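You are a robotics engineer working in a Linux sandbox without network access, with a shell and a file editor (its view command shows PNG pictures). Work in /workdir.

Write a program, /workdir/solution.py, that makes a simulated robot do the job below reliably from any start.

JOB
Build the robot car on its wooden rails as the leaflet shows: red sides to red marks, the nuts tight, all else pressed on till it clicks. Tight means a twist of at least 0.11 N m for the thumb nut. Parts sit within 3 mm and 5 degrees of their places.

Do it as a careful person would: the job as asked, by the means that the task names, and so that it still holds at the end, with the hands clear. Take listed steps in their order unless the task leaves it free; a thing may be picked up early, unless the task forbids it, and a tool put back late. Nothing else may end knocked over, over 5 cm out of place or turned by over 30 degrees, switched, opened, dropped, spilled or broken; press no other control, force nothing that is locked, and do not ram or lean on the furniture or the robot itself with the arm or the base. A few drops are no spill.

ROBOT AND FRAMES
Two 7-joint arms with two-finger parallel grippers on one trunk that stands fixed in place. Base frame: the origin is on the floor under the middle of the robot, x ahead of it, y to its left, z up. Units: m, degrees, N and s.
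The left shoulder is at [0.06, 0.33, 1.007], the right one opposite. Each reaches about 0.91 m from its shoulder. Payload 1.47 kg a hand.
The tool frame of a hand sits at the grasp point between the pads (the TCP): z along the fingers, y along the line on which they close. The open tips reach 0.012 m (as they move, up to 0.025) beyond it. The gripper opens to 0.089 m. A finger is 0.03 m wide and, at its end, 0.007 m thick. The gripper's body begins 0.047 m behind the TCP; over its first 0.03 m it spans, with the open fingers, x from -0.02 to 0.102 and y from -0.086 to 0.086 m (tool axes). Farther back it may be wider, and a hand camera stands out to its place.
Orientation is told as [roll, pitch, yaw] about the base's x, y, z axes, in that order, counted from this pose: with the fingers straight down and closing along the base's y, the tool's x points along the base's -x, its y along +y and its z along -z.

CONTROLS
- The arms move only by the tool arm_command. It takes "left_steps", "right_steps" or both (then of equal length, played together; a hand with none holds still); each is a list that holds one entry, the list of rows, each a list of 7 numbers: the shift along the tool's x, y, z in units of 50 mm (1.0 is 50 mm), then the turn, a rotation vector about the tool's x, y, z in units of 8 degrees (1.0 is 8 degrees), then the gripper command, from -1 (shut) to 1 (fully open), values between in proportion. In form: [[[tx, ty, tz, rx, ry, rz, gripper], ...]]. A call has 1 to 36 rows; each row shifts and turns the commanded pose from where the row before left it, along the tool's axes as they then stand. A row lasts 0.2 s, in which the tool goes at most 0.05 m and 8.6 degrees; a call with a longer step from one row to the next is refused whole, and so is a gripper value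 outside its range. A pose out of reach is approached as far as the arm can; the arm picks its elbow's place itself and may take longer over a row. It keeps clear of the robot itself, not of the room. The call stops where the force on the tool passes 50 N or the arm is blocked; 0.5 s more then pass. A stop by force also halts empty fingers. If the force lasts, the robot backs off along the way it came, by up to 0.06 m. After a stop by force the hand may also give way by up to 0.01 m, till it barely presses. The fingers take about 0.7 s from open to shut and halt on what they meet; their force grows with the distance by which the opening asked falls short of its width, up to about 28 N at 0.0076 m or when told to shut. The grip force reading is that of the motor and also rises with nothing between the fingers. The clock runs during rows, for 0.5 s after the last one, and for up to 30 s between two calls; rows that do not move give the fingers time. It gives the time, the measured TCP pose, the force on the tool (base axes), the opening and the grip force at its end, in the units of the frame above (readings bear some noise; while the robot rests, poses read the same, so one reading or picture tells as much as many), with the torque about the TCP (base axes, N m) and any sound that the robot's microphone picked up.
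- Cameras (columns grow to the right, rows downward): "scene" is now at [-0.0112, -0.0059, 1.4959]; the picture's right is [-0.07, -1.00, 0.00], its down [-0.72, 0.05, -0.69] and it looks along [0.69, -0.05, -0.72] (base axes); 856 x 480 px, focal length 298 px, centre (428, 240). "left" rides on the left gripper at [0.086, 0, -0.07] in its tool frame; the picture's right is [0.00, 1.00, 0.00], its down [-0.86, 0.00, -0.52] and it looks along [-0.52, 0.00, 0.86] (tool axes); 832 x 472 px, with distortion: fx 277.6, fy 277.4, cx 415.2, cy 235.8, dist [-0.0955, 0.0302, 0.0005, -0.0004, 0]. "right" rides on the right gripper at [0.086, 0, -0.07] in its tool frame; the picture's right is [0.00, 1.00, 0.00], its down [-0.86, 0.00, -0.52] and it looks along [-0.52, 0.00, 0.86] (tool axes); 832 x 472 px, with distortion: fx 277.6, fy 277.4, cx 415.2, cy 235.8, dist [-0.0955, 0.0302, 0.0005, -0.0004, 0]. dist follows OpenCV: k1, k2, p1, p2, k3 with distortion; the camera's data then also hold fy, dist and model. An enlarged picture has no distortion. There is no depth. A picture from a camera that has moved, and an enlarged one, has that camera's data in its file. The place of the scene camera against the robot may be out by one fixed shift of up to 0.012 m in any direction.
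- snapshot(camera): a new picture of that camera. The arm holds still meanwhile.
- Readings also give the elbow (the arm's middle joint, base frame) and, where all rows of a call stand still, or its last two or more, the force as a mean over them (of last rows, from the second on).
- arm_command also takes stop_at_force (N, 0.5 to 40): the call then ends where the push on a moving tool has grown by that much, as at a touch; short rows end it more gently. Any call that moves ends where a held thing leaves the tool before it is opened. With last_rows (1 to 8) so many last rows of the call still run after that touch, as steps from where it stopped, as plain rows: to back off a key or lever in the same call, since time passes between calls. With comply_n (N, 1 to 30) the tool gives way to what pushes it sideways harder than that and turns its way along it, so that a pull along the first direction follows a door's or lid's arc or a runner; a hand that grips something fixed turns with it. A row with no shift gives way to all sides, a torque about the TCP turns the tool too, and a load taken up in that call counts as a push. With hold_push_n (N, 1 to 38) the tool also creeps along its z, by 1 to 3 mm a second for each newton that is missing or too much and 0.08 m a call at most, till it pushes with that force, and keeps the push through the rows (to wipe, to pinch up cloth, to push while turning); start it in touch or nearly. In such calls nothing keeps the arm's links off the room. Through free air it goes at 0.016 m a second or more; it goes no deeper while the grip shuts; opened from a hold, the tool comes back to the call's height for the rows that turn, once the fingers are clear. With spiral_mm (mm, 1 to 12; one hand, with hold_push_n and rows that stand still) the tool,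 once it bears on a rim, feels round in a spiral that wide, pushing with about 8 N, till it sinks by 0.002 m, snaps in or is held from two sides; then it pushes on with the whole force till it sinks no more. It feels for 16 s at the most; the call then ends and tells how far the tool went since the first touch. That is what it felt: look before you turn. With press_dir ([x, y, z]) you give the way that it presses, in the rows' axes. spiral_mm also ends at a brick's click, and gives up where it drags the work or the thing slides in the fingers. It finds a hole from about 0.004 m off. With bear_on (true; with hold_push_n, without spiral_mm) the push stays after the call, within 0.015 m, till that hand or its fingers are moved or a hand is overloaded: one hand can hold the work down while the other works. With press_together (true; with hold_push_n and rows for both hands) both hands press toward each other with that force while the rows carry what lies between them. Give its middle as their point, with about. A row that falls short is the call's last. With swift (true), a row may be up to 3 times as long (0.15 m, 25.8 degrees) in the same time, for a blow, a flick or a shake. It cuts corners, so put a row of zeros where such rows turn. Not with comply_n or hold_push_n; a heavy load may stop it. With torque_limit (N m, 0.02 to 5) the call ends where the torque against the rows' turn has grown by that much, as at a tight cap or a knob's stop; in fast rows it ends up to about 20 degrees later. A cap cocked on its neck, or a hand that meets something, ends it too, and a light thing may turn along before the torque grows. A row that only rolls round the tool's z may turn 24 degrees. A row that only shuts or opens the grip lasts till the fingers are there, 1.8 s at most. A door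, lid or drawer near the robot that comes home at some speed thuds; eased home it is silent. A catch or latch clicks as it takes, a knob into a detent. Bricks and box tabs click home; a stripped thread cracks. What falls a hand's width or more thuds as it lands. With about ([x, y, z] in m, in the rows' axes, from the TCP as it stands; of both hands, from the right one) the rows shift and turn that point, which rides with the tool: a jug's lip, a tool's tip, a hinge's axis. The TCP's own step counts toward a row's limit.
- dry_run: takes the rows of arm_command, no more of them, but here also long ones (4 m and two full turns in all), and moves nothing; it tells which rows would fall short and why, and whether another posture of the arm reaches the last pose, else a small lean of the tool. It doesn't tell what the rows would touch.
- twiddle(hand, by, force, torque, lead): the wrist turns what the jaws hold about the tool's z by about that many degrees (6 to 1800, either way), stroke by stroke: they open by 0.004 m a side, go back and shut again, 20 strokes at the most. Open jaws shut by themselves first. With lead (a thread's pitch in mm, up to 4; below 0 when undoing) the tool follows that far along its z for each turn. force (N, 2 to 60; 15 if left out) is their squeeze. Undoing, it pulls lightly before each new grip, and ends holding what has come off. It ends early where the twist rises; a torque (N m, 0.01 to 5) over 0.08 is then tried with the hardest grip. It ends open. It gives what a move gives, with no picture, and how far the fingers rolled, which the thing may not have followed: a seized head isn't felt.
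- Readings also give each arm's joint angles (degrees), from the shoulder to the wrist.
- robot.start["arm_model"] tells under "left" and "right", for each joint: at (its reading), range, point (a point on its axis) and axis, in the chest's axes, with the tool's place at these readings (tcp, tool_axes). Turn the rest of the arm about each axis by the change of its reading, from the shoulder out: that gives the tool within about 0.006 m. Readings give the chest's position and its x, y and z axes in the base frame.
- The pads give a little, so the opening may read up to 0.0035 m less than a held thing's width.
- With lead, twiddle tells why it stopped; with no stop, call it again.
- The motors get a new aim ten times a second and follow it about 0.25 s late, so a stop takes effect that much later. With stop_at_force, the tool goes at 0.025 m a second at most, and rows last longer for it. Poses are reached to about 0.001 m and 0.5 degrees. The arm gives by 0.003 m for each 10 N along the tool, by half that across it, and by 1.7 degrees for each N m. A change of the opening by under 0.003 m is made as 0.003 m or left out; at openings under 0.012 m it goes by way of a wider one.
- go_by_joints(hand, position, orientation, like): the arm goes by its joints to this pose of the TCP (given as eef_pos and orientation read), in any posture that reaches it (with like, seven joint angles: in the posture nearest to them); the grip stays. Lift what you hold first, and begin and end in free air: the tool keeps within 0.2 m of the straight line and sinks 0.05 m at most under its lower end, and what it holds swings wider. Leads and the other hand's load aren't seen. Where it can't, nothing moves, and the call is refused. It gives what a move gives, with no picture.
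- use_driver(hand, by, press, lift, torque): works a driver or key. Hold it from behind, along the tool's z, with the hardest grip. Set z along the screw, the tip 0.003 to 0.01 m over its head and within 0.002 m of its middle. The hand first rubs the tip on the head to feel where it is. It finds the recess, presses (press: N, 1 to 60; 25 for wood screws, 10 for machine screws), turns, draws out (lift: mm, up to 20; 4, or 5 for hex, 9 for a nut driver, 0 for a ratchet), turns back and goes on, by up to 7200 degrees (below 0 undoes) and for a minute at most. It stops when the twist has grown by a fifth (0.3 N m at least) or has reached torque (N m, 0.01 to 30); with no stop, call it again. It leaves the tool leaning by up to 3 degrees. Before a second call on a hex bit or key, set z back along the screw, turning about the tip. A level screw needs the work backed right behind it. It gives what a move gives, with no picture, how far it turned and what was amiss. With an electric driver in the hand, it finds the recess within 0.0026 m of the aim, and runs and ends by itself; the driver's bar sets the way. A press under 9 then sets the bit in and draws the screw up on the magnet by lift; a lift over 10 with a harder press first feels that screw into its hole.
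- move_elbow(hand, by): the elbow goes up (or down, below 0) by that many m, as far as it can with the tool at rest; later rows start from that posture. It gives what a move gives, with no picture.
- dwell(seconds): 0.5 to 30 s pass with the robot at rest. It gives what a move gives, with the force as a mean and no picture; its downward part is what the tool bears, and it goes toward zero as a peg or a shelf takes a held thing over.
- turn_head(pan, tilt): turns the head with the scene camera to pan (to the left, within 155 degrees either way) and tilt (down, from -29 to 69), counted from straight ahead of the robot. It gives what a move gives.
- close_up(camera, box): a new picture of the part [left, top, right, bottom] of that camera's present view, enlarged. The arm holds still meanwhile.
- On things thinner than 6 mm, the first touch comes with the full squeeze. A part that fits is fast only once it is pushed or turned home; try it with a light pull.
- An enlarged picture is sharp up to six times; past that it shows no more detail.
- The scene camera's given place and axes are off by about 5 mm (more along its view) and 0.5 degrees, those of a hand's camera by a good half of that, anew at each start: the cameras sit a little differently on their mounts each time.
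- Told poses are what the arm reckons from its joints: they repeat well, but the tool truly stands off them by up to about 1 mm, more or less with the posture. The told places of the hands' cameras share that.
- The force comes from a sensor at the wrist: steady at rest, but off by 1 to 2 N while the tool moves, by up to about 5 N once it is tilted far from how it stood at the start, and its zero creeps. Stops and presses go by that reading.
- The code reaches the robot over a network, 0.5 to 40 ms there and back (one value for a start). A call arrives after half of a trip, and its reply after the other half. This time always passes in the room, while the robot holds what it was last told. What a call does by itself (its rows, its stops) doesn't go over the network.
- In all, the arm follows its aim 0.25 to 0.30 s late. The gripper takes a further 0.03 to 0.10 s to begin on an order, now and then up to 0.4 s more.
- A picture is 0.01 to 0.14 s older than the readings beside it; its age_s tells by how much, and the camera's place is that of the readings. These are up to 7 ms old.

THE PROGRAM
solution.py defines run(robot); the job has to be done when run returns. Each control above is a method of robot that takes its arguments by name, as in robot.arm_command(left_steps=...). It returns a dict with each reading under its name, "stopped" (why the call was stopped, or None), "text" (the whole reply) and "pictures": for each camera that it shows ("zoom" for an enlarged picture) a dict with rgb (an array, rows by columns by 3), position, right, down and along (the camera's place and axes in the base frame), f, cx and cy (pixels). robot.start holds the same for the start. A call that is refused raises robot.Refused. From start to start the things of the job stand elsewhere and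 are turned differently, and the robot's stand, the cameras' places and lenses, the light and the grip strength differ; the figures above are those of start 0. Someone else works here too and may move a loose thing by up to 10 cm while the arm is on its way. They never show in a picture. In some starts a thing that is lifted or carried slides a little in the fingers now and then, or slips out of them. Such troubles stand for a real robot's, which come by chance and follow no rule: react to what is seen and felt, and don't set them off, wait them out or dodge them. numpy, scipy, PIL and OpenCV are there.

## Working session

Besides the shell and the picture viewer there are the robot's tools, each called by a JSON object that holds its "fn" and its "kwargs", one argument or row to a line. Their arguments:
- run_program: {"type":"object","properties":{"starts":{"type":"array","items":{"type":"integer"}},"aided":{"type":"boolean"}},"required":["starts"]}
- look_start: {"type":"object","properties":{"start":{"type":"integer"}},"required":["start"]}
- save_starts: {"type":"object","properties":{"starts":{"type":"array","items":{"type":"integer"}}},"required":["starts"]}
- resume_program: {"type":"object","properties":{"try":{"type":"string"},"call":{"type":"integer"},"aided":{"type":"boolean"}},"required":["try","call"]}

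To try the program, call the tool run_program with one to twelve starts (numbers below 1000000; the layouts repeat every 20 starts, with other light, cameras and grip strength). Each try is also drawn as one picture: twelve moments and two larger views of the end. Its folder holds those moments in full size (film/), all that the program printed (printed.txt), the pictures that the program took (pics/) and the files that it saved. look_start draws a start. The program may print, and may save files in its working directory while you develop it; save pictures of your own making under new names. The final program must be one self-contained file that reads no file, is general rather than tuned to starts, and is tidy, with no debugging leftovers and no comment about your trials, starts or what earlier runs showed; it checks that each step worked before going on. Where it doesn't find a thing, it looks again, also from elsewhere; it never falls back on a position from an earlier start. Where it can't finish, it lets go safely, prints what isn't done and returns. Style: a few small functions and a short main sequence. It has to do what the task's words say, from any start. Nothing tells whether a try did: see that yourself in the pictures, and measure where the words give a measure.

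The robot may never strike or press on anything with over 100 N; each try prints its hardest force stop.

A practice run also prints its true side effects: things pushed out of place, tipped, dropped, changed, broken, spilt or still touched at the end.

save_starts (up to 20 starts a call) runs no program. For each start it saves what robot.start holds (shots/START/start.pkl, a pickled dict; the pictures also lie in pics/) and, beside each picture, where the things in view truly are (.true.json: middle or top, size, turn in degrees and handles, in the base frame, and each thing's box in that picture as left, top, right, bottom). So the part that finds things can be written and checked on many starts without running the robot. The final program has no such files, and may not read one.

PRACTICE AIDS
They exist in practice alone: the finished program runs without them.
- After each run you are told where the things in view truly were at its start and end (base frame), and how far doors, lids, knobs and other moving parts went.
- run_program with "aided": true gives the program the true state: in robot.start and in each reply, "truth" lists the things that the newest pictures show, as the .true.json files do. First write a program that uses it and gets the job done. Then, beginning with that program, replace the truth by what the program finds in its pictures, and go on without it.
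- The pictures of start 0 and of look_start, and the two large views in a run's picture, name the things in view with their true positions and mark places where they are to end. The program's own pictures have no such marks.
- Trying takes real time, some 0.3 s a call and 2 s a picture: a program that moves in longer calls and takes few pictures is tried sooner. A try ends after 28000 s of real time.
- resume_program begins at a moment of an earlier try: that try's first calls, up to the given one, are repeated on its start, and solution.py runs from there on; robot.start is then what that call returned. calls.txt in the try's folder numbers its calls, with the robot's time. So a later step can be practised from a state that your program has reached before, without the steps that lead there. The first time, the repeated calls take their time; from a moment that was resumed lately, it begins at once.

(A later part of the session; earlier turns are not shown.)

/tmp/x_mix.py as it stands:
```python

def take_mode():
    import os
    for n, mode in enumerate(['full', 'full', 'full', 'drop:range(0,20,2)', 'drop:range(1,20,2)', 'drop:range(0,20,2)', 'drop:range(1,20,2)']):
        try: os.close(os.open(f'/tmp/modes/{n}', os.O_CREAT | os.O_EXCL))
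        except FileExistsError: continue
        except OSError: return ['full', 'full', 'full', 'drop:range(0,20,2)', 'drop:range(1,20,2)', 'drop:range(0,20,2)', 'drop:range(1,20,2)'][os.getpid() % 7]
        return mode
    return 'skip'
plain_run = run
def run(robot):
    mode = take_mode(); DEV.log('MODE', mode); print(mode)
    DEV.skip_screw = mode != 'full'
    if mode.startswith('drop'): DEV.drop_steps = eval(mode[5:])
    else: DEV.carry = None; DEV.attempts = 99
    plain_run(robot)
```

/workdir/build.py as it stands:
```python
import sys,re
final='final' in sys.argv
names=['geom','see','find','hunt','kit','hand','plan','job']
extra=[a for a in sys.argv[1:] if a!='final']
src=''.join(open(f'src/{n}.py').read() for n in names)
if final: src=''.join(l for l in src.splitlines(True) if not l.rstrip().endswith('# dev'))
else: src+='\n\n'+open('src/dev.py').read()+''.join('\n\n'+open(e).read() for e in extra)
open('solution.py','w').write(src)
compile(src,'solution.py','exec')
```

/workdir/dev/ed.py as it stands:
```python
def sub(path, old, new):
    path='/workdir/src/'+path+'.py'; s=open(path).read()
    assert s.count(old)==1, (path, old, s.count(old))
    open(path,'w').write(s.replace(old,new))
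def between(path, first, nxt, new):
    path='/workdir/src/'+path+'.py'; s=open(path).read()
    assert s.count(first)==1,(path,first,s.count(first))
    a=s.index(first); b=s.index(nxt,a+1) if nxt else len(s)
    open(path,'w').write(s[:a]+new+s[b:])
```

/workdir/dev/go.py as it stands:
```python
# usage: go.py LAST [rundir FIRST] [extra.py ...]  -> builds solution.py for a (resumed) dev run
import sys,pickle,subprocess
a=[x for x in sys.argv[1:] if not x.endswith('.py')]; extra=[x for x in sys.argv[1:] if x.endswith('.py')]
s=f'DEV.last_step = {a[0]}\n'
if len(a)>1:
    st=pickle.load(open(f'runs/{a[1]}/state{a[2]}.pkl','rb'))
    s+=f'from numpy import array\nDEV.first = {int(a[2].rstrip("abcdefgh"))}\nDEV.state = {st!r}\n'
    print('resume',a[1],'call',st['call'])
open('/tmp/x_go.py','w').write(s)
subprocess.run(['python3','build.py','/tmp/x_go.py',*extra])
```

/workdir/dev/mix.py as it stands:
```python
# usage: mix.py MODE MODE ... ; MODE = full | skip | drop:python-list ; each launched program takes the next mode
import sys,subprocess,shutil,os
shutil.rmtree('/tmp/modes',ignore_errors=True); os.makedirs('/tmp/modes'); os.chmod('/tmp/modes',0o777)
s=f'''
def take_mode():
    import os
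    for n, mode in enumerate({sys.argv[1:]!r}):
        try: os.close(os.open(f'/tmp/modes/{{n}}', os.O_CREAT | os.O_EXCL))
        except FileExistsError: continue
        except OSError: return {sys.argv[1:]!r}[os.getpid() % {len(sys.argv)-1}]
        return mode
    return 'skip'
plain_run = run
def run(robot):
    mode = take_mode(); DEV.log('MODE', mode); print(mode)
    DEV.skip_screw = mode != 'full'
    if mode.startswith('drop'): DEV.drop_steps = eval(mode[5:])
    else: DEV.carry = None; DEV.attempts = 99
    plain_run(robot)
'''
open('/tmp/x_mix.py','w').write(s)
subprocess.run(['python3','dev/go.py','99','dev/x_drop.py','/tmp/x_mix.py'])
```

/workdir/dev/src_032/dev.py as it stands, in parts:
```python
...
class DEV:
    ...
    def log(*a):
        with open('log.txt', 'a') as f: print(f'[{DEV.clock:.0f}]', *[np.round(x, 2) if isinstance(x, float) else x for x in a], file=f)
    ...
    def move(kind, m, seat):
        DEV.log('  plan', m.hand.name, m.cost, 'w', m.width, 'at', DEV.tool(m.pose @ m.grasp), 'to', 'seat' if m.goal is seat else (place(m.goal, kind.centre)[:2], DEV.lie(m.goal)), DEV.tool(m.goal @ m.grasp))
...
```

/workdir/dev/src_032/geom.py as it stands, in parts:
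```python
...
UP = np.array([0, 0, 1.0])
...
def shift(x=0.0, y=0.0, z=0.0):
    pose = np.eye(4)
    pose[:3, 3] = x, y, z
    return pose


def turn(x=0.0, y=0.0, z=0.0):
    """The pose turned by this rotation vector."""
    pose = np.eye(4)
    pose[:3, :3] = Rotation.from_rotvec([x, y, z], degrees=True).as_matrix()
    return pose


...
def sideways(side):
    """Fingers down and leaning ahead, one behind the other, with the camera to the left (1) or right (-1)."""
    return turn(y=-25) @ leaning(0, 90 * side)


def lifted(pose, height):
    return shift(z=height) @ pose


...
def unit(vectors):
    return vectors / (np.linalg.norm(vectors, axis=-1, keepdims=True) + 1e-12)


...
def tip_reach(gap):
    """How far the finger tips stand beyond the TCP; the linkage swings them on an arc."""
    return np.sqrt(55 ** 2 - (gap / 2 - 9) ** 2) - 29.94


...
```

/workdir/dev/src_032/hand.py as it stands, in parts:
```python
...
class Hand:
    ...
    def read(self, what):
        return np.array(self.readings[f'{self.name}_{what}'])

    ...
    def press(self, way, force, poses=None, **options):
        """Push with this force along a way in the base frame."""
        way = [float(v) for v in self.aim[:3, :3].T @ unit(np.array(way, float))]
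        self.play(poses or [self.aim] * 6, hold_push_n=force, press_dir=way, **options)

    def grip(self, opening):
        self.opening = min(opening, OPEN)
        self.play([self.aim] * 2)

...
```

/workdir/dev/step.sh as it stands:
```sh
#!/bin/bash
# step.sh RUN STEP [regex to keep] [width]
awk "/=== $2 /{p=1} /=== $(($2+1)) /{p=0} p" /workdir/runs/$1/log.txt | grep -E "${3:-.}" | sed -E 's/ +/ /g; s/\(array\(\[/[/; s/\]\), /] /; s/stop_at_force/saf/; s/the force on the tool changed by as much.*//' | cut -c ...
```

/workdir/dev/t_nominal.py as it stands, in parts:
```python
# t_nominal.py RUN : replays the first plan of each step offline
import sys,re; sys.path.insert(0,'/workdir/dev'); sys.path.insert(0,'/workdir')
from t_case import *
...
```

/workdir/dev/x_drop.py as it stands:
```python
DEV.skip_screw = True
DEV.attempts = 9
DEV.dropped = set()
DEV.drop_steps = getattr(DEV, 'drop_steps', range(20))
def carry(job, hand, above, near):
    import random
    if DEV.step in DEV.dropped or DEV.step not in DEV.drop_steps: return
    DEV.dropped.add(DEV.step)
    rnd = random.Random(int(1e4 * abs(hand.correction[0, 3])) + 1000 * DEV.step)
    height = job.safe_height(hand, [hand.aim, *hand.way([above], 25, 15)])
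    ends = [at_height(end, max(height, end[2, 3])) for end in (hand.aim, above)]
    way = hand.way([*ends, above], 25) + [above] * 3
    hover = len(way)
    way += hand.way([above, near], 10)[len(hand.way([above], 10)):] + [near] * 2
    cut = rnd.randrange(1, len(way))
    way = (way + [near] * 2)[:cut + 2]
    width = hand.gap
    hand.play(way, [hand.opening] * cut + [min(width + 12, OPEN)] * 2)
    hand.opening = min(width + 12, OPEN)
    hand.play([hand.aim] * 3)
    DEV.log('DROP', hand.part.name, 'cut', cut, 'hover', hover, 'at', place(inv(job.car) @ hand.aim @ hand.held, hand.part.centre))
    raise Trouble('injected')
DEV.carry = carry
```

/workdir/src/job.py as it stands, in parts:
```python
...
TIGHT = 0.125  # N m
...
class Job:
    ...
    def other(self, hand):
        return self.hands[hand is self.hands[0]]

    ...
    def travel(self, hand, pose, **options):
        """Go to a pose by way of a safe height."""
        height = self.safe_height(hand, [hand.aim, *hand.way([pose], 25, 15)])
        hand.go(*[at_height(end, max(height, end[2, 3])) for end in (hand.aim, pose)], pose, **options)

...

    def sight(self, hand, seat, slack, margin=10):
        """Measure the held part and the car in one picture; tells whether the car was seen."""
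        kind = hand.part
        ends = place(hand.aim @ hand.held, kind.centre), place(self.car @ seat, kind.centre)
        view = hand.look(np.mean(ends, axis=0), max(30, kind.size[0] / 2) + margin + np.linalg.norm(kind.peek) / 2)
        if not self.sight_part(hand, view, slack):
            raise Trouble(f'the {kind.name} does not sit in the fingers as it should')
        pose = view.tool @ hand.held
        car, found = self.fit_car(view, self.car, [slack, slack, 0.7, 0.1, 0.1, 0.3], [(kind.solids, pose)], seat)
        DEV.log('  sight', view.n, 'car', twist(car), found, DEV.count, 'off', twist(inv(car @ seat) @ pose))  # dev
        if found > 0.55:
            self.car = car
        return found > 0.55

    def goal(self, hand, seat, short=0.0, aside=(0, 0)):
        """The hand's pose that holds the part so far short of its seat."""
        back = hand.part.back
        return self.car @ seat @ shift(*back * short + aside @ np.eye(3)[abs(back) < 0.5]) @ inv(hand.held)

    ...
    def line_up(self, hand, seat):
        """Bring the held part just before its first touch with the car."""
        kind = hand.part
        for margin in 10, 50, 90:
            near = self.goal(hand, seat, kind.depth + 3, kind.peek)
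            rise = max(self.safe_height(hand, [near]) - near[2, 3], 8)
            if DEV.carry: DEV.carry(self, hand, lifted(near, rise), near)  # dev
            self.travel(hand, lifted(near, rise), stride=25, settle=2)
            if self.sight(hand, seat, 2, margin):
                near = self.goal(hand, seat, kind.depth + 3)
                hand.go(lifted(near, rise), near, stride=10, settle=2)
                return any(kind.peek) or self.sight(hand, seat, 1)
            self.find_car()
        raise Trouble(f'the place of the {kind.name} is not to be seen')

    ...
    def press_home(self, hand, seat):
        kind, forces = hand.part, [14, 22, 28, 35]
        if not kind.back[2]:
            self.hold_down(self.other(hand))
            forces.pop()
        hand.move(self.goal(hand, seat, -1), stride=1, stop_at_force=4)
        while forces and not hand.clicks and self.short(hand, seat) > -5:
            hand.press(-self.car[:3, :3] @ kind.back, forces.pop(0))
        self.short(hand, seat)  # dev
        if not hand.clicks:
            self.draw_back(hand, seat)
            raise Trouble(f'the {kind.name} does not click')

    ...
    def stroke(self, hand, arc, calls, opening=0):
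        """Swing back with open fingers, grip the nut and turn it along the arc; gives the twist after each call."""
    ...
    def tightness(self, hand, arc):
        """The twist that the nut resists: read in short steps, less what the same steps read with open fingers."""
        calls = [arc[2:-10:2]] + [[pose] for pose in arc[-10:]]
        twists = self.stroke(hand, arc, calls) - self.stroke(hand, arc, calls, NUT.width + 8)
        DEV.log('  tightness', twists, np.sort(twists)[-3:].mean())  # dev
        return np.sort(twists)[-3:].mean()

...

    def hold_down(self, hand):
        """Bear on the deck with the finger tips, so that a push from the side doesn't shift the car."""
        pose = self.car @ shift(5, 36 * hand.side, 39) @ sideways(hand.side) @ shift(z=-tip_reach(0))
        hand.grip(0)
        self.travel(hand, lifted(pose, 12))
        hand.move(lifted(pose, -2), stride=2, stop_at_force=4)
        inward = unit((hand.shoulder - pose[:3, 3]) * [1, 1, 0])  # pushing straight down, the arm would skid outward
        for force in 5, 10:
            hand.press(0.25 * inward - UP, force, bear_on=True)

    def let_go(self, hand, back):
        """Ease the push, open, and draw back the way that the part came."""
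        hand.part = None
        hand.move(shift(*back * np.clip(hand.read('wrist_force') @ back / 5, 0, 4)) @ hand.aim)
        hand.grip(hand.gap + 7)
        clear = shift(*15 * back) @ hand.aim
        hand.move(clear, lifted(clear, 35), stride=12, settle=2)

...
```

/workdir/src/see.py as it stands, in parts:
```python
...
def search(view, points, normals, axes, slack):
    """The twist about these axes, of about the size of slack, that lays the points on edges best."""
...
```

View /tmp/a.png

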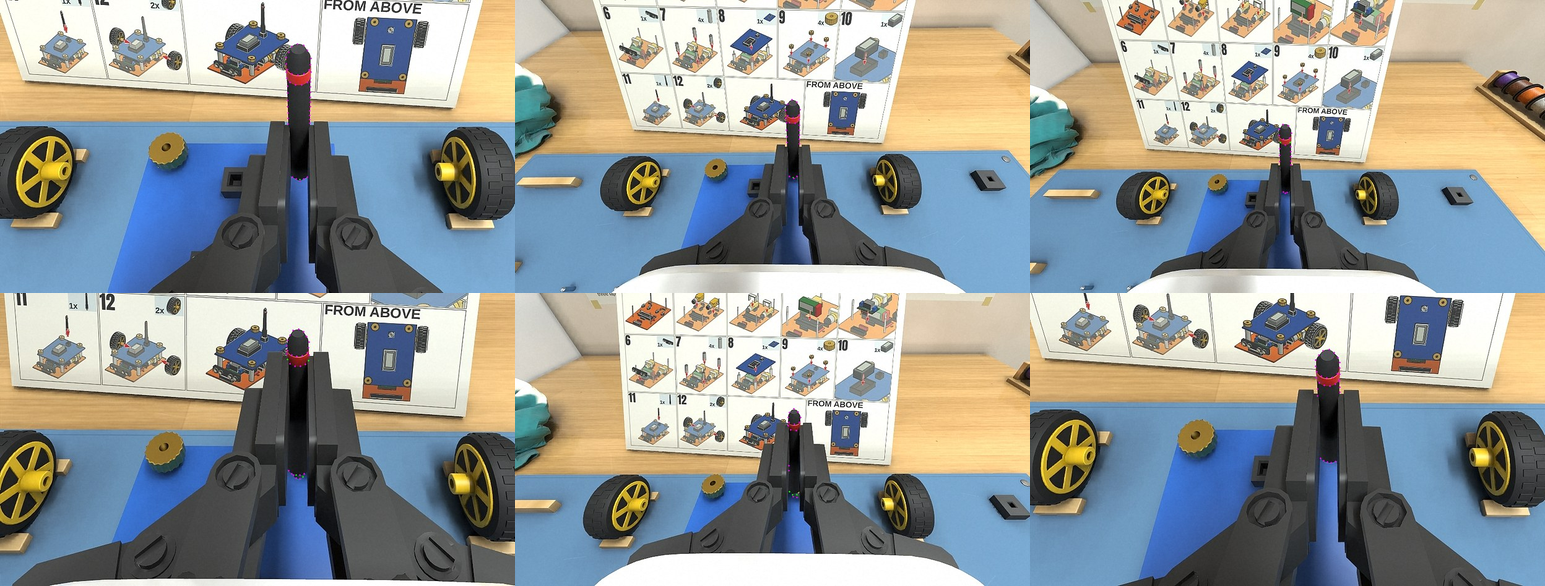

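```bash
cd /workdir && python3 - <<'EOF'
import sys; sys.path.insert(0,'/workdir/dev')
from ed import sub, between
sub('job','def sight(self, hand, seat, slack, margin=10):','def sight(self, hand, seat, slack, aside=(0, 0)):')
sub('job','max(30, kind.size[0] / 2) + margin + np.linalg.norm(kind.peek) / 2','max(30, kind.size[0] / 2) + 10 + np.linalg.norm(aside) / 2')
sub('job','''        for margin in 10, 50, 90:
            near = self.goal(hand, seat, kind.depth + 3, kind.peek)''','''        for aside in kind.peek + np.array([(0, 0), (-35, -35), (-35, 70)]):
            near = self.goal(hand, seat, kind.depth + 3, aside)''')
sub('job','if self.sight(hand, seat, 2, margin):','if self.sight(hand, seat, 2, aside):')
between('job','    def hold_down(self','    def let_go(self','''    def hold_down(self, hand):
        """Bear on the deck with the finger tips, so that a push from the side doesn't shift the car."""
        pose = self.car @ shift(5, 34 * hand.side, 41) @ turn(x=-10 * hand.side) @ sideways(hand.side) @ shift(z=-tip_reach(0))
        hand.grip(0)
        self.travel(hand, lifted(pose, 12))
        hand.move(lifted(pose, -1), stride=2, stop_at_force=4)
        inward = unit((hand.shoulder - pose[:3, 3]) * [1, 1, 0])  # pushing straight down, the arm would skid outward
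        for force in 5, 10:
            hand.press(0.25 * inward - UP, force, bear_on=True)

''')
sub('job','''            self.hold_down(self.other(hand))
            forces.pop()
''','''            forces.pop()
            with contextlib.suppress(Trouble):
                self.hold_down(self.other(hand))
''')
EOF
cat > /tmp/x_nodrop.py <<'EOF'
DEV.carry = None
EOF
python3 dev/go.py 99 036_start52 19
```

```text
resume 036_start52 call 806
```

{"fn": "resume_program", "kwargs": {
  "try": "036_start52",
  "call": 806
}}

```text
start 52: the program ran to its end; ended at 1446 s after 35 calls; force stops 0; side effects: none; picture: runs/040_start52/film.png
truly, at the start (base frame, m): gear motor middle [0.607, 0.085, 0.762], turned 177.0 degrees; gear motor middle [0.606, -0.195, 0.762], turned 3.0 degrees; long spacer middle [0.712, 0.08, 0.769], turned -90.0 degrees; long spacer middle [0.712, -0.19, 0.769], turned -90.0 degrees; long spacer middle [0.712, 0.13, 0.769], turned -90.0 degrees; long spacer middle [0.712, -0.24, 0.769], turned -90.0 degrees; upper deck middle [0.774, 0.235, 0.77], turned -90.0 degrees; motor strap middle [0.587, 0.15, 0.763], turned -90.0 degrees; motor strap middle [0.587, -0.26, 0.763], turned -90.0 degrees; green power pack middle [0.652, -0.27, 0.765], turned -90.0 degrees; motor driver unit middle [0.652, 0.16, 0.764], turned -90.0 degrees; headlight bar middle [0.586, -0.355, 0.764], turned -90.0 degrees; thumb nut middle [0.747, -0.32, 0.757], turned -90.0 degrees; thumb nut middle [0.747, -0.37, 0.757], turned -90.0 degrees; thumb nut middle [0.697, -0.32, 0.757], turned -90.0 degrees; thumb nut middle [0.697, -0.37, 0.757], turned -90.0 degrees
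truly, at the end (base frame, m): gear motor middle [0.755, -0.012, 0.795], turned 90.0 degrees; gear motor middle [0.756, -0.094, 0.795], turned 90.0 degrees; long spacer middle [0.672, -0.009, 0.802], turned -83.0 degrees; long spacer middle [0.673, -0.099, 0.802], turned -101.0 degrees; long spacer middle [0.8, -0.015, 0.802], turned -86.0 degrees; long spacer middle [0.8, -0.091, 0.802], turned -114.0 degrees; upper deck middle [0.736, -0.054, 0.827], turned -90.0 degrees; motor strap middle [0.758, -0.018, 0.798], turned -90.0 degrees; motor strap middle [0.758, -0.088, 0.798], turned -90.0 degrees; green power pack middle [0.702, -0.053, 0.8], turned -90.0 degrees; motor driver unit middle [0.667, -0.054, 0.799], turned -90.0 degrees; headlight bar middle [0.635, -0.054, 0.798], turned -90.0 degrees; thumb nut middle [0.672, -0.009, 0.833], turned -68.0 degrees; thumb nut middle [0.672, -0.099, 0.833], turned -52.0 degrees; thumb nut middle [0.8, -0.015, 0.833], turned -73.0 degrees; thumb nut middle [0.8, -0.091, 0.833], turned -85.0 degrees
```

```bash
cd /workdir; tail -16 runs/040_start52/log.txt | cut -c1-200; python3 dev/go.py 17 036_start56 17 dev/x_drop.py
```

```text
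[1408]   slid 6 [-0.36  0.01  0.49 -0.    0.81 -0.39] 0.92
[1408]   sight 6 car [720.52 -55.67 783.08   0.05  -0.03  -0.45] 0.96 136 off [ -1.09 -14.62  84.08  -0.92   0.28  -0.23]
[1411]   slid 7 [-0.09 -0.02  0.1   0.    0.14  0.04] 0.9
[1411]   sight 7 car [720.52 -55.67 783.86   0.     0.    -0.45] 0.0 274 off [  1.12 -15.49  -0.68  -0.08  -0.41   0.17]
[1415]     r {'stop_at_force': 2.5} [ 771.42 -140.25  807.08] F [-0.8  0.3 -0.1] T [-0.05 -0.08 -0.01] gap 61.6 in row 9 (right hand): the force on the tool changed by as much as  {}
[1415]   short [ 0.47 -9.97  0.12]
[1418]     r {'hold_push_n': 8} [ 772.22 -130.85  807.18] F [-1.5 -6.8  0.7] T [-0.13 -0.08  0.08] gap 61.6  {}
[1418]   short [ 1.23 -0.71  0.16]
[1428]     l {'hold_push_n': 5, 'bear_on': True} [717.65 -17.72 848.08] F [-0.3  0.   5. ] T [ 0.    0.07 -0.03] gap 0.0  {}
[1430]     l {'hold_push_n': 10, 'bear_on': True} [717.35 -16.72 846.78] F [-0.4  0.1  9.2] T [ 0.04  0.04 -0.03] gap 0.0  {}
[1431]   short [ 0.36  0.08 -0.53]
[1432]     r {'hold_push_n': 14} [ 771.72 -128.95  806.68] F [ -0.2 -12.6   0.9] T [-0.22 -0.12 -0.01] gap 61.6  {}
[1432]   short [ 0.68  1.18 -0.36]
[1434]     r {'hold_push_n': 22} [ 772.02 -127.35  807.78] F [ -6.7 -22.    3.5] T [-0.24 -0.01  0.18] gap 61.6  {'heard': 'snap'}
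[1434]   short [0.95 2.66 0.68]
[1438] === 20 call 839 wall 982 cpu 12 MB 369
resume 036_start56 call 667
```

```bash
cd /workdir && python3 - <<'EOF'
import re
for s in 51,54,55:
    L=open(f'runs/036_start{s}/log.txt').read()
    for blk in L.split('screw ')[1:]:
        blk=blk.split('===')[0]; half=int(blk.split()[1]); per=2*half-16
        out=[];n=0;skip=False
        lines=[l for l in blk.splitlines() if 'stroke' in l or 'tightness' in l]
        for l in lines:
            v=re.search(r'\[([-\d. ]+)\]',l[l.index(']')+1:]).group(1).split()
            if 'tightness' in l: out.append(f'T@{n*per}:{l.split()[-1]} {" ".join(v)} |')
            elif len(v)==1: n+=1; last=v[0]
            else: skip=not skip; n+=skip
        print(s,half,blk.splitlines()[0][-28:],'total',n*per,*out,re.search(r'check.*?\[(.*?)\] ([\d.]+)',blk).group(1).split()[2])
EOF
```

```text
51 56 9,854 lean 40 yaw 23 roll 0) total 2688 T@2400:0.12 0.1 -0.05 0.1 0.11 0.08 0.13 0.11 0.03 0.05 0.03 0.03 | T@2592:0.13 0.14 0.08 -0.01 0.1 0.11 0.12 0.14 0.06 0.05 0.03 0. | 2.07
51 64 4,855 lean 32 yaw 18 roll 0) total 2464 T@2352:0.15 0.03 0.15 0.09 0.15 0.16 0.1 0.08 0.02 0.1 0.13 0.12 | 1.87
51 64 3,854 lean 40 yaw 28 roll 0) total 2464 T@2352:0.21 -0.09 0.15 0.09 0.22 0.22 0.11 0.14 0.08 0.08 0.14 0.19 | 1.63
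51 64 ,854 lean 32 yaw 21 roll -0) total 2464 T@2352:0.17 0.14 0.12 0.06 0.07 0.13 0.15 0.17 0.17 0.18 0.11 0.11 | 1.13
54 56 ,855 lean 40 yaw 23 roll -0) total 2400 T@2112:0.05 -0.1 -0.02 0.02 0.08 -0.01 0.01 0.02 0.03 0.01 0.02 0.03 | T@2304:0.17 0.05 0.08 0.15 0.18 0.12 0.11 0.1 0.02 0.17 0.14 0.13 | 1.61
54 64 5,855 lean 32 yaw 18 roll 0) total 2464 T@2352:0.2 0.15 0.16 0.2 0.15 0.16 0.14 0.05 0.06 0.11 0.13 0.23 | 0.86
54 64 4,855 lean 40 yaw 28 roll 0) total 2464 T@2352:0.2 0.17 0.12 0.07 -0.02 0.16 0.16 0.22 0.22 0.06 0.04 0.02 | 0.41
54 64 ,855 lean 32 yaw 21 roll -0) total 2464 T@2352:0.25 0.13 0.13 0.1 0.11 0.26 0.23 0.24 0.24 0.18 0.13 0.12 | 0.56
55 56 9,855 lean 40 yaw 23 roll 0) total 2784 T@2688:0.14 0.06 0.13 0.1 0.08 0.05 0.09 0.13 0.15 0.12 0.08 0.06 | 1.65
55 48 6,856 lean 32 yaw 18 roll 0) total 2320 T@2240:0.2 0.21 0.18 0.13 0.17 0.17 0.15 0.07 0.11 0.09 0.14 0.2 | 1.39
55 64 ,854 lean 40 yaw 28 roll -0) total 2464 T@2352:0.22 0.05 0.15 0.22 0.12 0.12 0.18 0.07 0.02 0.18 0.17 0.25 | 1.81
55 64 ,855 lean 32 yaw 21 roll -0) total 2464 T@2352:0.17 0.06 0.09 0.08 0.1 0.18 0.18 0.16 0.16 0.09 0.08 0.08 | 1.49
```

```bash
cd /workdir && sed -i 's/hand.move(lifted(pose, -1), stride=2, stop_at_force=4)/hand.move(lifted(pose, -3), stride=2, stop_at_force=4)/' src/job.py; for s in 51 54 55; do for k in 12 13 14 15; do sh dev/step.sh 036_start$s $k 'plan|screw' 150 | sed 's/.*at (\([^)]*\)) to seat/\1 ->/' | tr '\n' ' '; echo; done; done
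```

```text
695,-320,782 lean 32 yaw 1 roll 0 -> (797,-17,853 lean 32 yaw -0 roll 0) [564] screw 23.22 56 (794,-19,854 lean 40 yaw 23 roll 0) 
745,-320,781 lean 32 yaw 7 roll 0 -> (796,-94,853 lean 32 yaw -0 roll -0) [882] screw 18.4 64 (797,-94,855 lean 32 yaw 18 roll 0) 
745,-370,781 lean 32 yaw 1 roll 0 -> (668,-11,853 lean 32 yaw -0 roll -0) [1130] screw 28.69 64 (666,-13,854 lean 40 yaw 28 roll 0) 
695,-370,783 lean 32 yaw 7 roll 0 -> (668,-100,853 lean 32 yaw -1 roll -0) [1389] screw 21.18 64 (668,-101,854 lean 32 yaw 21 roll -0) 
695,-320,782 lean 32 yaw -6 roll 0 -> (797,-17,855 lean 32 yaw 0 roll 0) [586] screw 23.15 56 (794,-20,855 lean 40 yaw 23 roll -0) 
745,-319,783 lean 32 yaw -29 roll 0 -> (796,-94,854 lean 32 yaw -1 roll 0) [875] screw 18.52 64 (797,-95,855 lean 32 yaw 18 roll 0) 
695,-370,783 lean 32 yaw -5 roll 0 -> (669,-11,854 lean 32 yaw -0 roll -0) [1135] screw 28.63 64 (666,-14,855 lean 40 yaw 28 roll 0) 
744,-371,782 lean 32 yaw 2 roll 0 -> (667,-101,854 lean 32 yaw -1 roll 0) [1404] screw 21.18 64 (668,-102,855 lean 32 yaw 21 roll -0) 
695,-321,783 lean 32 yaw 7 roll 0 -> (796,-17,854 lean 32 yaw 0 roll -0) [582] screw 23.11 56 (794,-19,855 lean 40 yaw 23 roll 0) 
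744,-320,782 lean 32 yaw -4 roll 0 -> (796,-94,854 lean 32 yaw -1 roll -0) [885] screw 18.29 48 (797,-96,856 lean 32 yaw 18 roll 0) 
694,-371,783 lean 32 yaw 7 roll 0 -> (669,-11,854 lean 32 yaw -1 roll 0) [1196] screw 28.7 64 (666,-14,854 lean 40 yaw 28 roll -0) 
744,-371,782 lean 32 yaw 5 roll 0 -> (668,-101,853 lean 32 yaw -1 roll -0) [1470] screw 21.27 64 (668,-102,855 lean 32 yaw 21 roll -0) 
```

```bash
cd /workdir && grep -ho "'heard': '[^']*'" runs/*/log.txt | sort | uniq -c; python3 - <<'EOF'
import sys; sys.path.insert(0,'/workdir/dev')
from ed import sub, between
sub('job','''        for turns in np.arange(0, 9, len(arc) / 90):
            twists.extend(self.stroke(hand, arc, [arc[2::2]]))
            if (twists[-1] - np.median(twists) > 0.05 or turns > 7) and self.tightness(hand, arc) > TIGHT:
                self.stroke(hand, arc, [arc[2::2]])
                return
        print('A thumb nut does not get as tight as it should.')
''','''        for turns in np.arange(0, 9, len(arc) / 90):
            twists.extend(self.stroke(hand, arc, [arc[2::2]]))
            if (twists[-1] - np.median(twists) > 0.05 or turns > 7) and self.tightness(hand, arc) > TIGHT:
                break
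        else:
            print('A thumb nut does not get as tight as it should.')
        for _ in range(3):
            self.stroke(hand, arc, [arc[1:]])
''')
sub('job','"""Run a nut down in strokes about its stud till it is tight, and then once more."""','"""Run a nut down in strokes about its stud till it is tight. Some slow ones, in which the pads slip, make sure."""')
EOF
python3 dev/mix.py full full full 'drop:range(0,20,2)' 'drop:range(1,20,2)' 'drop:range(1,20,2)' 'drop:range(14,20)'
```

```text
      2 'heard': 'pop'
    293 'heard': 'snap'
     42 'heard': 'thud'
```

{"fn": "run_program", "kwargs": {
  "starts": [58,59,60,61,62,63,64]
}}

```text
start 58: the program ran to its end; ended at 1559 s after 871 calls; force stops 0; side effects: none; picture: runs/041_start58/film.png
truly, at the start (base frame, m): gear motor middle [0.607, 0.085, 0.762], turned 177.0 degrees; gear motor middle [0.606, -0.195, 0.762], turned 3.0 degrees; long spacer middle [0.712, 0.08, 0.769], turned -90.0 degrees; long spacer middle [0.712, -0.19, 0.769], turned -90.0 degrees; long spacer middle [0.712, 0.13, 0.769], turned -90.0 degrees; long spacer middle [0.712, -0.24, 0.769], turned -90.0 degrees; upper deck middle [0.774, 0.235, 0.77], turned -90.0 degrees; motor strap middle [0.587, 0.15, 0.763], turned -90.0 degrees; motor strap middle [0.587, -0.26, 0.763], turned -90.0 degrees; green power pack middle [0.652, -0.27, 0.765], turned -90.0 degrees; motor driver unit middle [0.652, 0.16, 0.764], turned -90.0 degrees; headlight bar middle [0.586, -0.355, 0.764], turned -90.0 degrees; thumb nut middle [0.747, -0.32, 0.757], turned -90.0 degrees; thumb nut middle [0.747, -0.37, 0.757], turned -90.0 degrees; thumb nut middle [0.697, -0.32, 0.757], turned -90.0 degrees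; thumb nut middle [0.697, -0.37, 0.757], turned -90.0 degrees
truly, at the end (base frame, m): gear motor middle [0.755, -0.014, 0.795], turned 90.0 degrees; gear motor middle [0.756, -0.095, 0.795], turned 90.0 degrees; long spacer middle [0.672, -0.01, 0.802], turned -86.0 degrees; long spacer middle [0.672, -0.1, 0.802], turned -66.0 degrees; long spacer middle [0.8, -0.016, 0.802], turned -86.0 degrees; long spacer middle [0.8, -0.092, 0.802], turned -73.0 degrees; upper deck middle [0.736, -0.055, 0.827], turned -90.0 degrees; motor strap middle [0.757, -0.019, 0.798], turned -90.0 degrees; motor strap middle [0.758, -0.089, 0.798], turned -90.0 degrees; green power pack middle [0.702, -0.055, 0.799], turned -89.0 degrees; motor driver unit middle [0.667, -0.055, 0.799], turned -90.0 degrees; headlight bar middle [0.634, -0.055, 0.798], turned -89.0 degrees; thumb nut middle [0.8, -0.092, 0.833], turned -135.0 degrees; thumb nut middle [0.671, -0.01, 0.833], turned -169.0 degrees; thumb nut middle [0.799, -0.016, 0.833], turned -109.0 degrees; thumb nut middle [0.672, -0.1, 0.833], turned -96.0 degrees
drop:range(0,20,2)

start 59: the program ran to its end; ended at 1674 s after 944 calls; force stops 0; side effects: none; picture: runs/041_start59/film.png
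truly, at the start (base frame, m): gear motor middle [0.607, 0.085, 0.762], turned 177.0 degrees; gear motor middle [0.606, -0.195, 0.762], turned 3.0 degrees; long spacer middle [0.712, 0.08, 0.769], turned -90.0 degrees; long spacer middle [0.712, -0.19, 0.769], turned -90.0 degrees; long spacer middle [0.712, 0.13, 0.769], turned -90.0 degrees; long spacer middle [0.712, -0.24, 0.769], turned -90.0 degrees; upper deck middle [0.774, 0.235, 0.77], turned -90.0 degrees; motor strap middle [0.587, 0.15, 0.763], turned -90.0 degrees; motor strap middle [0.587, -0.26, 0.763], turned -90.0 degrees; green power pack middle [0.652, -0.27, 0.765], turned -90.0 degrees; motor driver unit middle [0.652, 0.16, 0.764], turned -90.0 degrees; headlight bar middle [0.586, -0.355, 0.764], turned -90.0 degrees; thumb nut middle [0.747, -0.32, 0.757], turned -90.0 degrees; thumb nut middle [0.747, -0.37, 0.757], turned -90.0 degrees; thumb nut middle [0.697, -0.32, 0.757], turned -90.0 degrees; thumb nut middle [0.697, -0.37, 0.757], turned -90.0 degrees
truly, at the end (base frame, m): gear motor middle [0.756, -0.014, 0.795], turned 90.0 degrees; gear motor middle [0.756, -0.096, 0.795], turned 90.0 degrees; long spacer middle [0.672, -0.011, 0.802], turned -55.0 degrees; long spacer middle [0.672, -0.101, 0.802], turned -107.0 degrees; long spacer middle [0.8, -0.017, 0.802], turned -117.0 degrees; long spacer middle [0.8, -0.093, 0.802], turned -93.0 degrees; upper deck middle [0.736, -0.056, 0.827], turned -90.0 degrees; motor strap middle [0.758, -0.02, 0.798], turned -90.0 degrees; motor strap middle [0.758, -0.09, 0.798], turned -90.0 degrees; green power pack middle [0.702, -0.055, 0.799], turned -90.0 degrees; motor driver unit middle [0.667, -0.056, 0.799], turned -90.0 degrees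; headlight bar middle [0.635, -0.056, 0.798], turned -90.0 degrees; thumb nut middle [0.672, -0.011, 0.833], turned -89.0 degrees; thumb nut middle [0.672, -0.101, 0.833], turned -74.0 degrees; thumb nut middle [0.8, -0.017, 0.833], turned -89.0 degrees; thumb nut middle [0.8, -0.093, 0.833], turned -114.0 degrees
drop:range(1,20,2)
solution.py:420: RuntimeWarning: divide by zero encountered in divide
  pixels = seen[:, :2] * (float(view.f) / seen[:, 2:]) + np.float32(view.centre)[:, None]
solution.py:235: RuntimeWarning: invalid value encountered in cast
  u, v = np.int32(pixels[..., 0] + 0.5).clip(0, width - 1), np.int32(pixels[..., 1] + 0.5).clip(0, height - 1)

start 60: the program ran to its end; ended at 1248 s after 707 calls; force stops 0; side effects: none; picture: runs/041_start60/film.png
truly, at the start (base frame, m): gear motor middle [0.607, 0.085, 0.762], turned 177.0 degrees; gear motor middle [0.606, -0.195, 0.762], turned 3.0 degrees; long spacer middle [0.712, 0.08, 0.769], turned -90.0 degrees; long spacer middle [0.712, -0.19, 0.769], turned -90.0 degrees; long spacer middle [0.712, 0.13, 0.769], turned -90.0 degrees; long spacer middle [0.712, -0.24, 0.769], turned -90.0 degrees; upper deck middle [0.774, 0.235, 0.77], turned -90.0 degrees; motor strap middle [0.587, 0.15, 0.763], turned -90.0 degrees; motor strap middle [0.587, -0.26, 0.763], turned -90.0 degrees; green power pack middle [0.652, -0.27, 0.765], turned -90.0 degrees; motor driver unit middle [0.652, 0.16, 0.764], turned -90.0 degrees; headlight bar middle [0.586, -0.355, 0.764], turned -90.0 degrees; thumb nut middle [0.747, -0.32, 0.757], turned -90.0 degrees; thumb nut middle [0.747, -0.37, 0.757], turned -90.0 degrees; thumb nut middle [0.697, -0.32, 0.757], turned -90.0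 degrees; thumb nut middle [0.697, -0.37, 0.757], turned -90.0 degrees
truly, at the end (base frame, m): gear motor middle [0.756, -0.015, 0.795], turned 91.0 degrees; gear motor middle [0.756, -0.095, 0.795], turned 90.0 degrees; long spacer middle [0.672, -0.01, 0.802], turned -76.0 degrees; long spacer middle [0.672, -0.1, 0.802], turned -90.0 degrees; long spacer middle [0.8, -0.017, 0.802], turned -88.0 degrees; long spacer middle [0.801, -0.093, 0.802], turned -84.0 degrees; upper deck middle [0.736, -0.055, 0.827], turned -90.0 degrees; motor strap middle [0.758, -0.02, 0.798], turned -90.0 degrees; motor strap middle [0.758, -0.09, 0.798], turned -90.0 degrees; green power pack middle [0.702, -0.055, 0.799], turned -90.0 degrees; motor driver unit middle [0.667, -0.056, 0.799], turned -90.0 degrees; headlight bar middle [0.635, -0.056, 0.798], turned -90.0 degrees; thumb nut middle [0.8, -0.093, 0.833], turned -92.0 degrees; thumb nut middle [0.673, -0.101, 0.833], turned -92.0 degrees; thumb nut middle [0.8, -0.017, 0.833], turned -90.0 degrees; thumb nut middle [0.672, -0.011, 0.833], turned -105.0 degrees
drop:range(14,20)

start 61: the program ran to its end; ended at 1416 s after 818 calls; force stops 0; side effects: none; picture: runs/041_start61/film.png
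truly, at the start (base frame, m): gear motor middle [0.607, 0.085, 0.762], turned 177.0 degrees; gear motor middle [0.606, -0.195, 0.762], turned 3.0 degrees; long spacer middle [0.712, 0.08, 0.769], turned -90.0 degrees; long spacer middle [0.712, -0.19, 0.769], turned -90.0 degrees; long spacer middle [0.712, 0.13, 0.769], turned -90.0 degrees; long spacer middle [0.712, -0.24, 0.769], turned -90.0 degrees; upper deck middle [0.774, 0.235, 0.77], turned -90.0 degrees; motor strap middle [0.587, 0.15, 0.763], turned -90.0 degrees; motor strap middle [0.587, -0.26, 0.763], turned -90.0 degrees; green power pack middle [0.652, -0.27, 0.765], turned -90.0 degrees; motor driver unit middle [0.652, 0.16, 0.764], turned -90.0 degrees; headlight bar middle [0.586, -0.355, 0.764], turned -90.0 degrees; thumb nut middle [0.747, -0.32, 0.757], turned -90.0 degrees; thumb nut middle [0.747, -0.37, 0.757], turned -90.0 degrees; thumb nut middle [0.697, -0.32, 0.757], turned -90.0 degrees; thumb nut middle [0.697, -0.37, 0.757], turned -90.0 degrees
truly, at the end (base frame, m): gear motor middle [0.756, -0.014, 0.795], turned 91.0 degrees; gear motor middle [0.756, -0.095, 0.795], turned 90.0 degrees; long spacer middle [0.673, -0.01, 0.802], turned -72.0 degrees; long spacer middle [0.673, -0.1, 0.802], turned -92.0 degrees; long spacer middle [0.8, -0.017, 0.802], turned -114.0 degrees; long spacer middle [0.8, -0.093, 0.802], turned -93.0 degrees; upper deck middle [0.736, -0.055, 0.827], turned -90.0 degrees; motor strap middle [0.758, -0.019, 0.798], turned -90.0 degrees; motor strap middle [0.758, -0.089, 0.798], turned -90.0 degrees; green power pack middle [0.702, -0.055, 0.799], turned -89.0 degrees; motor driver unit middle [0.667, -0.055, 0.799], turned -90.0 degrees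; headlight bar middle [0.635, -0.055, 0.798], turned -89.0 degrees; thumb nut middle [0.8, -0.092, 0.833], turned -96.0 degrees; thumb nut middle [0.672, -0.1, 0.833], turned -75.0 degrees; thumb nut middle [0.8, -0.016, 0.833], turned -102.0 degrees; thumb nut middle [0.672, -0.01, 0.833], turned -97.0 degrees
drop:range(1,20,2)

start 62: the program ran to its end; ended at 2029 s after 1159 calls; force stops 0; side effects: none; picture: runs/041_start62/film.png
truly, at the start (base frame, m): gear motor middle [0.607, 0.085, 0.762], turned 177.0 degrees; gear motor middle [0.606, -0.195, 0.762], turned 3.0 degrees; long spacer middle [0.712, 0.08, 0.769], turned -90.0 degrees; long spacer middle [0.712, -0.19, 0.769], turned -90.0 degrees; long spacer middle [0.712, 0.13, 0.769], turned -90.0 degrees; long spacer middle [0.712, -0.24, 0.769], turned -90.0 degrees; upper deck middle [0.774, 0.235, 0.77], turned -90.0 degrees; motor strap middle [0.587, 0.15, 0.763], turned -90.0 degrees; motor strap middle [0.587, -0.26, 0.763], turned -90.0 degrees; green power pack middle [0.652, -0.27, 0.765], turned -90.0 degrees; motor driver unit middle [0.652, 0.16, 0.764], turned -90.0 degrees; headlight bar middle [0.586, -0.355, 0.764], turned -90.0 degrees; thumb nut middle [0.747, -0.32, 0.757], turned -90.0 degrees; thumb nut middle [0.747, -0.37, 0.757], turned -90.0 degrees; thumb nut middle [0.697, -0.32, 0.757], turned -90.0 degrees; thumb nut middle [0.697, -0.37, 0.757], turned -90.0 degrees
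truly, at the end (base frame, m): gear motor middle [0.756, -0.015, 0.795], turned 90.0 degrees; gear motor middle [0.756, -0.096, 0.795], turned 91.0 degrees; long spacer middle [0.672, -0.011, 0.802], turned -80.0 degrees; long spacer middle [0.673, -0.101, 0.802], turned -99.0 degrees; long spacer middle [0.8, -0.017, 0.802], turned -84.0 degrees; long spacer middle [0.8, -0.093, 0.802], turned -98.0 degrees; upper deck middle [0.736, -0.056, 0.827], turned -90.0 degrees; motor strap middle [0.758, -0.02, 0.798], turned -90.0 degrees; motor strap middle [0.758, -0.09, 0.798], turned -90.0 degrees; green power pack middle [0.702, -0.056, 0.799], turned -89.0 degrees; motor driver unit middle [0.667, -0.056, 0.799], turned -91.0 degrees; headlight bar middle [0.635, -0.056, 0.798], turned -89.0 degrees; thumb nut middle [0.8, -0.093, 0.829], turned -98.0 degrees; thumb nut middle [0.672, -0.101, 0.829], turned -137.0 degrees; thumb nut middle [0.8, -0.017, 0.829], turned -141.0 degrees; thumb nut middle [0.672, -0.011, 0.829], turned -153.0 degrees
full

start 63: the program ran to its end; ended at 1928 s after 1077 calls; force stops 0; side effects: none; picture: runs/041_start63/film.png
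truly, at the start (base frame, m): gear motor middle [0.606, 0.085, 0.762], turned 177.0 degrees; gear motor middle [0.606, -0.195, 0.762], turned 3.0 degrees; long spacer middle [0.712, 0.08, 0.769], turned -90.0 degrees; long spacer middle [0.712, -0.19, 0.769], turned -90.0 degrees; long spacer middle [0.712, 0.13, 0.769], turned -90.0 degrees; long spacer middle [0.712, -0.24, 0.769], turned -90.0 degrees; upper deck middle [0.774, 0.235, 0.77], turned -90.0 degrees; motor strap middle [0.587, 0.15, 0.763], turned -90.0 degrees; motor strap middle [0.587, -0.26, 0.763], turned -90.0 degrees; green power pack middle [0.652, -0.27, 0.765], turned -90.0 degrees; motor driver unit middle [0.652, 0.16, 0.764], turned -90.0 degrees; headlight bar middle [0.586, -0.355, 0.764], turned -90.0 degrees; thumb nut middle [0.747, -0.32, 0.757], turned -90.0 degrees; thumb nut middle [0.747, -0.37, 0.757], turned -90.0 degrees; thumb nut middle [0.697, -0.32, 0.757], turned -90.0 degrees; thumb nut middle [0.697, -0.37, 0.757], turned -90.0 degrees
truly, at the end (base frame, m): gear motor middle [0.757, -0.015, 0.795], turned 90.0 degrees; gear motor middle [0.756, -0.095, 0.795], turned 90.0 degrees; long spacer middle [0.673, -0.01, 0.802], turned -71.0 degrees; long spacer middle [0.672, -0.1, 0.802], turned -96.0 degrees; long spacer middle [0.8, -0.017, 0.802], turned -86.0 degrees; long spacer middle [0.801, -0.093, 0.802], turned -101.0 degrees; upper deck middle [0.736, -0.056, 0.827], turned -90.0 degrees; motor strap middle [0.759, -0.02, 0.798], turned -90.0 degrees; motor strap middle [0.759, -0.09, 0.798], turned -90.0 degrees; green power pack middle [0.703, -0.055, 0.799], turned -90.0 degrees; motor driver unit middle [0.668, -0.055, 0.799], turned -90.0 degrees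; headlight bar middle [0.635, -0.055, 0.798], turned -90.0 degrees; thumb nut middle [0.673, -0.01, 0.829], turned -136.0 degrees; thumb nut middle [0.673, -0.1, 0.829], turned -132.0 degrees; thumb nut middle [0.801, -0.093, 0.829], turned -110.0 degrees; thumb nut middle [0.801, -0.017, 0.829], turned -132.0 degrees
full

start 64: the program ran to its end; ended at 2309 s after 1286 calls; force stops 0; side effects: none; picture: runs/041_start64/film.png
truly, at the start (base frame, m): gear motor middle [0.607, 0.085, 0.762], turned 177.0 degrees; gear motor middle [0.606, -0.195, 0.762], turned 3.0 degrees; long spacer middle [0.712, 0.08, 0.769], turned -90.0 degrees; long spacer middle [0.712, -0.19, 0.769], turned -90.0 degrees; long spacer middle [0.712, 0.13, 0.769], turned -90.0 degrees; long spacer middle [0.712, -0.24, 0.769], turned -90.0 degrees; upper deck middle [0.774, 0.235, 0.77], turned -90.0 degrees; motor strap middle [0.587, 0.15, 0.763], turned -90.0 degrees; motor strap middle [0.587, -0.26, 0.763], turned -90.0 degrees; green power pack middle [0.652, -0.27, 0.765], turned -90.0 degrees; motor driver unit middle [0.652, 0.16, 0.764], turned -90.0 degrees; headlight bar middle [0.586, -0.355, 0.764], turned -90.0 degrees; thumb nut middle [0.747, -0.32, 0.757], turned -90.0 degrees; thumb nut middle [0.747, -0.37, 0.757], turned -90.0 degrees; thumb nut middle [0.697, -0.32, 0.757], turned -90.0 degrees; thumb nut middle [0.697, -0.37, 0.757], turned -90.0 degrees
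truly, at the end (base frame, m): gear motor middle [0.756, -0.016, 0.795], turned 90.0 degrees; gear motor middle [0.756, -0.097, 0.795], turned 90.0 degrees; long spacer middle [0.672, -0.012, 0.802], turned -84.0 degrees; long spacer middle [0.672, -0.101, 0.802], turned -73.0 degrees; long spacer middle [0.8, -0.019, 0.802], turned -85.0 degrees; long spacer middle [0.801, -0.094, 0.802], turned -79.0 degrees; upper deck middle [0.736, -0.057, 0.827], turned -90.0 degrees; motor strap middle [0.758, -0.021, 0.798], turned -90.0 degrees; motor strap middle [0.758, -0.091, 0.798], turned -90.0 degrees; green power pack middle [0.702, -0.056, 0.799], turned -90.0 degrees; motor driver unit middle [0.667, -0.057, 0.799], turned -90.0 degrees; headlight bar middle [0.635, -0.057, 0.798], turned -90.0 degrees; thumb nut middle [0.672, -0.012, 0.829], turned -116.0 degrees; thumb nut middle [0.672, -0.102, 0.829], turned -115.0 degrees; thumb nut middle [0.8, -0.018, 0.829], turned -137.0 degrees; thumb nut middle [0.8, -0.094, 0.829], turned -113.0 degrees
full
```

```bash
cd /workdir; python3 dev/summ.py 041; cat > dev/nuts.py <<'EOF'
import re,sys,glob
for d in sorted(glob.glob(f'/workdir/runs/{sys.argv[1]}*')):
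    L=open(d+'/log.txt').read()
    for step in L.split('=== ')[1:]:
      if 'screw ' in step:
        head,blk=step.rsplit('screw ',1); half=int(blk.split()[1]); per=2*half-16
        out=[];n=0;skip=False;tw=[]
        for l in [l for l in blk.splitlines() if 'stroke' in l or 'tightness' in l]:
            v=re.search(r'\[([-\d. ]+)\]',l[l.index(']')+1:]).group(1).split()
            if 'tightness' in l: out.append(f'T@{n*per}:{l.split()[-1]}(mean {sum(map(float,v))/len(v):.2f})')
            elif len(v)==1: n+=1
            else: skip=not skip; n+=skip
        print(d[-2:],step[:2],'pick yaw',re.findall(r'plan.*?yaw (-?\d+).*?yaw (-?\d+)',head)[-1],half,'total',n*per,*out)
EOF
python3 dev/nuts.py 041
```

```text
041_start58 drop:range(0,20,2) wall 1760 cpu 449 MB 575
   0 DROP[-72 113 75 ]
   2 DROP[39 34 59]
   4 DROP[-33 -71 77]
   6 DROP[-117 -206 75] put
   8 DROP[ 56 -79 81]
   10 DROP[-46 -45 81] way put
   12 DROP[ 18 -147 68]
   14 DROP[ -7 -146 70] put put
   16 DROP[ 5 0 64] put
   18 DROP[57 77 75]
041_start59 drop:range(1,20,2) wall 1842 cpu 460 MB 568
   1 DROP[ 36 -40 57] put put
   3 DROP[ 39 -35 58] put SLIP put
   5 DROP[-63 166 75]
   7 DROP[ -6 184 62]
   9 DROP[-47 45 70]
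   11 DROP[-28 66 70 ] SLIP
   13 DROP[ 72 -61 69] way
   15 DROP[ 10 -247 70]
   17 DROP[ 68 -53 104]
   19 DROP[ 57 -77 93]
041_start60 drop:range(14,20) wall 1459 cpu 331 MB 558
   5 moved
   14 DROP[ -31 -147 70 ]
   15 DROP[ 23 -292 69 ]
   16 DROP[ 5 0 75 ]
   17 DROP[ 65 -29 106] put
   18 DROP[57 77 86]
   19 DROP[ 91 -150 95]
041_start61 drop:range(1,20,2) wall 1576 cpu 377 MB 564
   1 DROP[ 36 -40 76 ] put
   3 DROP[ 39 -35 77 ] put
   5 DROP[-52 0 67]
   7 DROP[68 59 82]
   9 DROP[ -6 136 61]
   11 DROP[ 13 179 70]
   13 DROP[ 29 -266 49]
   15 DROP[-47 -45 58] put
   17 DROP[ 101 -291 106]
   19 DROP[ 57 -77 30]
041_start62 full wall 2774 cpu 261 MB 553
   12 moved
   14 moved
041_start63 full wall 2777 cpu 188 MB 491
041_start64 full wall 3071 cpu 385 MB 571
   1 moved put
   14 moved notin moved moved moved moved
   16 SLIP
62 12 pick yaw ('3', '0') 56 total 2976 T@2400:0.12(mean 0.09) T@2688:0.15(mean 0.08)
62 13 pick yaw ('-33', '-0') 48 total 2480 T@2240:0.19(mean 0.14)
62 14 pick yaw ('6', '-1') 64 total 2688 T@2352:0.19(mean 0.14)
62 15 pick yaw ('-6', '-1') 64 total 2688 T@2352:0.21(mean 0.15)
63 12 pick yaw ('3', '0') 56 total 2592 T@2304:0.13(mean 0.09)
63 13 pick yaw ('-6', '-0') 64 total 2688 T@2352:0.18(mean 0.14)
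63 14 pick yaw ('-6', '-0') 64 total 2576 T@2240:0.18(mean 0.13)
63 15 pick yaw ('-7', '-1') 64 total 3024 T@2688:0.18(mean 0.12)
64 12 pick yaw ('1', '0') 56 total 2784 T@2496:0.18(mean 0.09)
64 13 pick yaw ('0', '-1') 48 total 2480 T@2240:0.17(mean 0.11)
64 14 pick yaw ('-7', '-1') 64 total 2800 T@1568:0.05(mean 0.04) T@2464:0.17(mean 0.09)
64 15 pick yaw ('-6', '-1') 64 total 2688 T@2352:0.15(mean 0.08)
```

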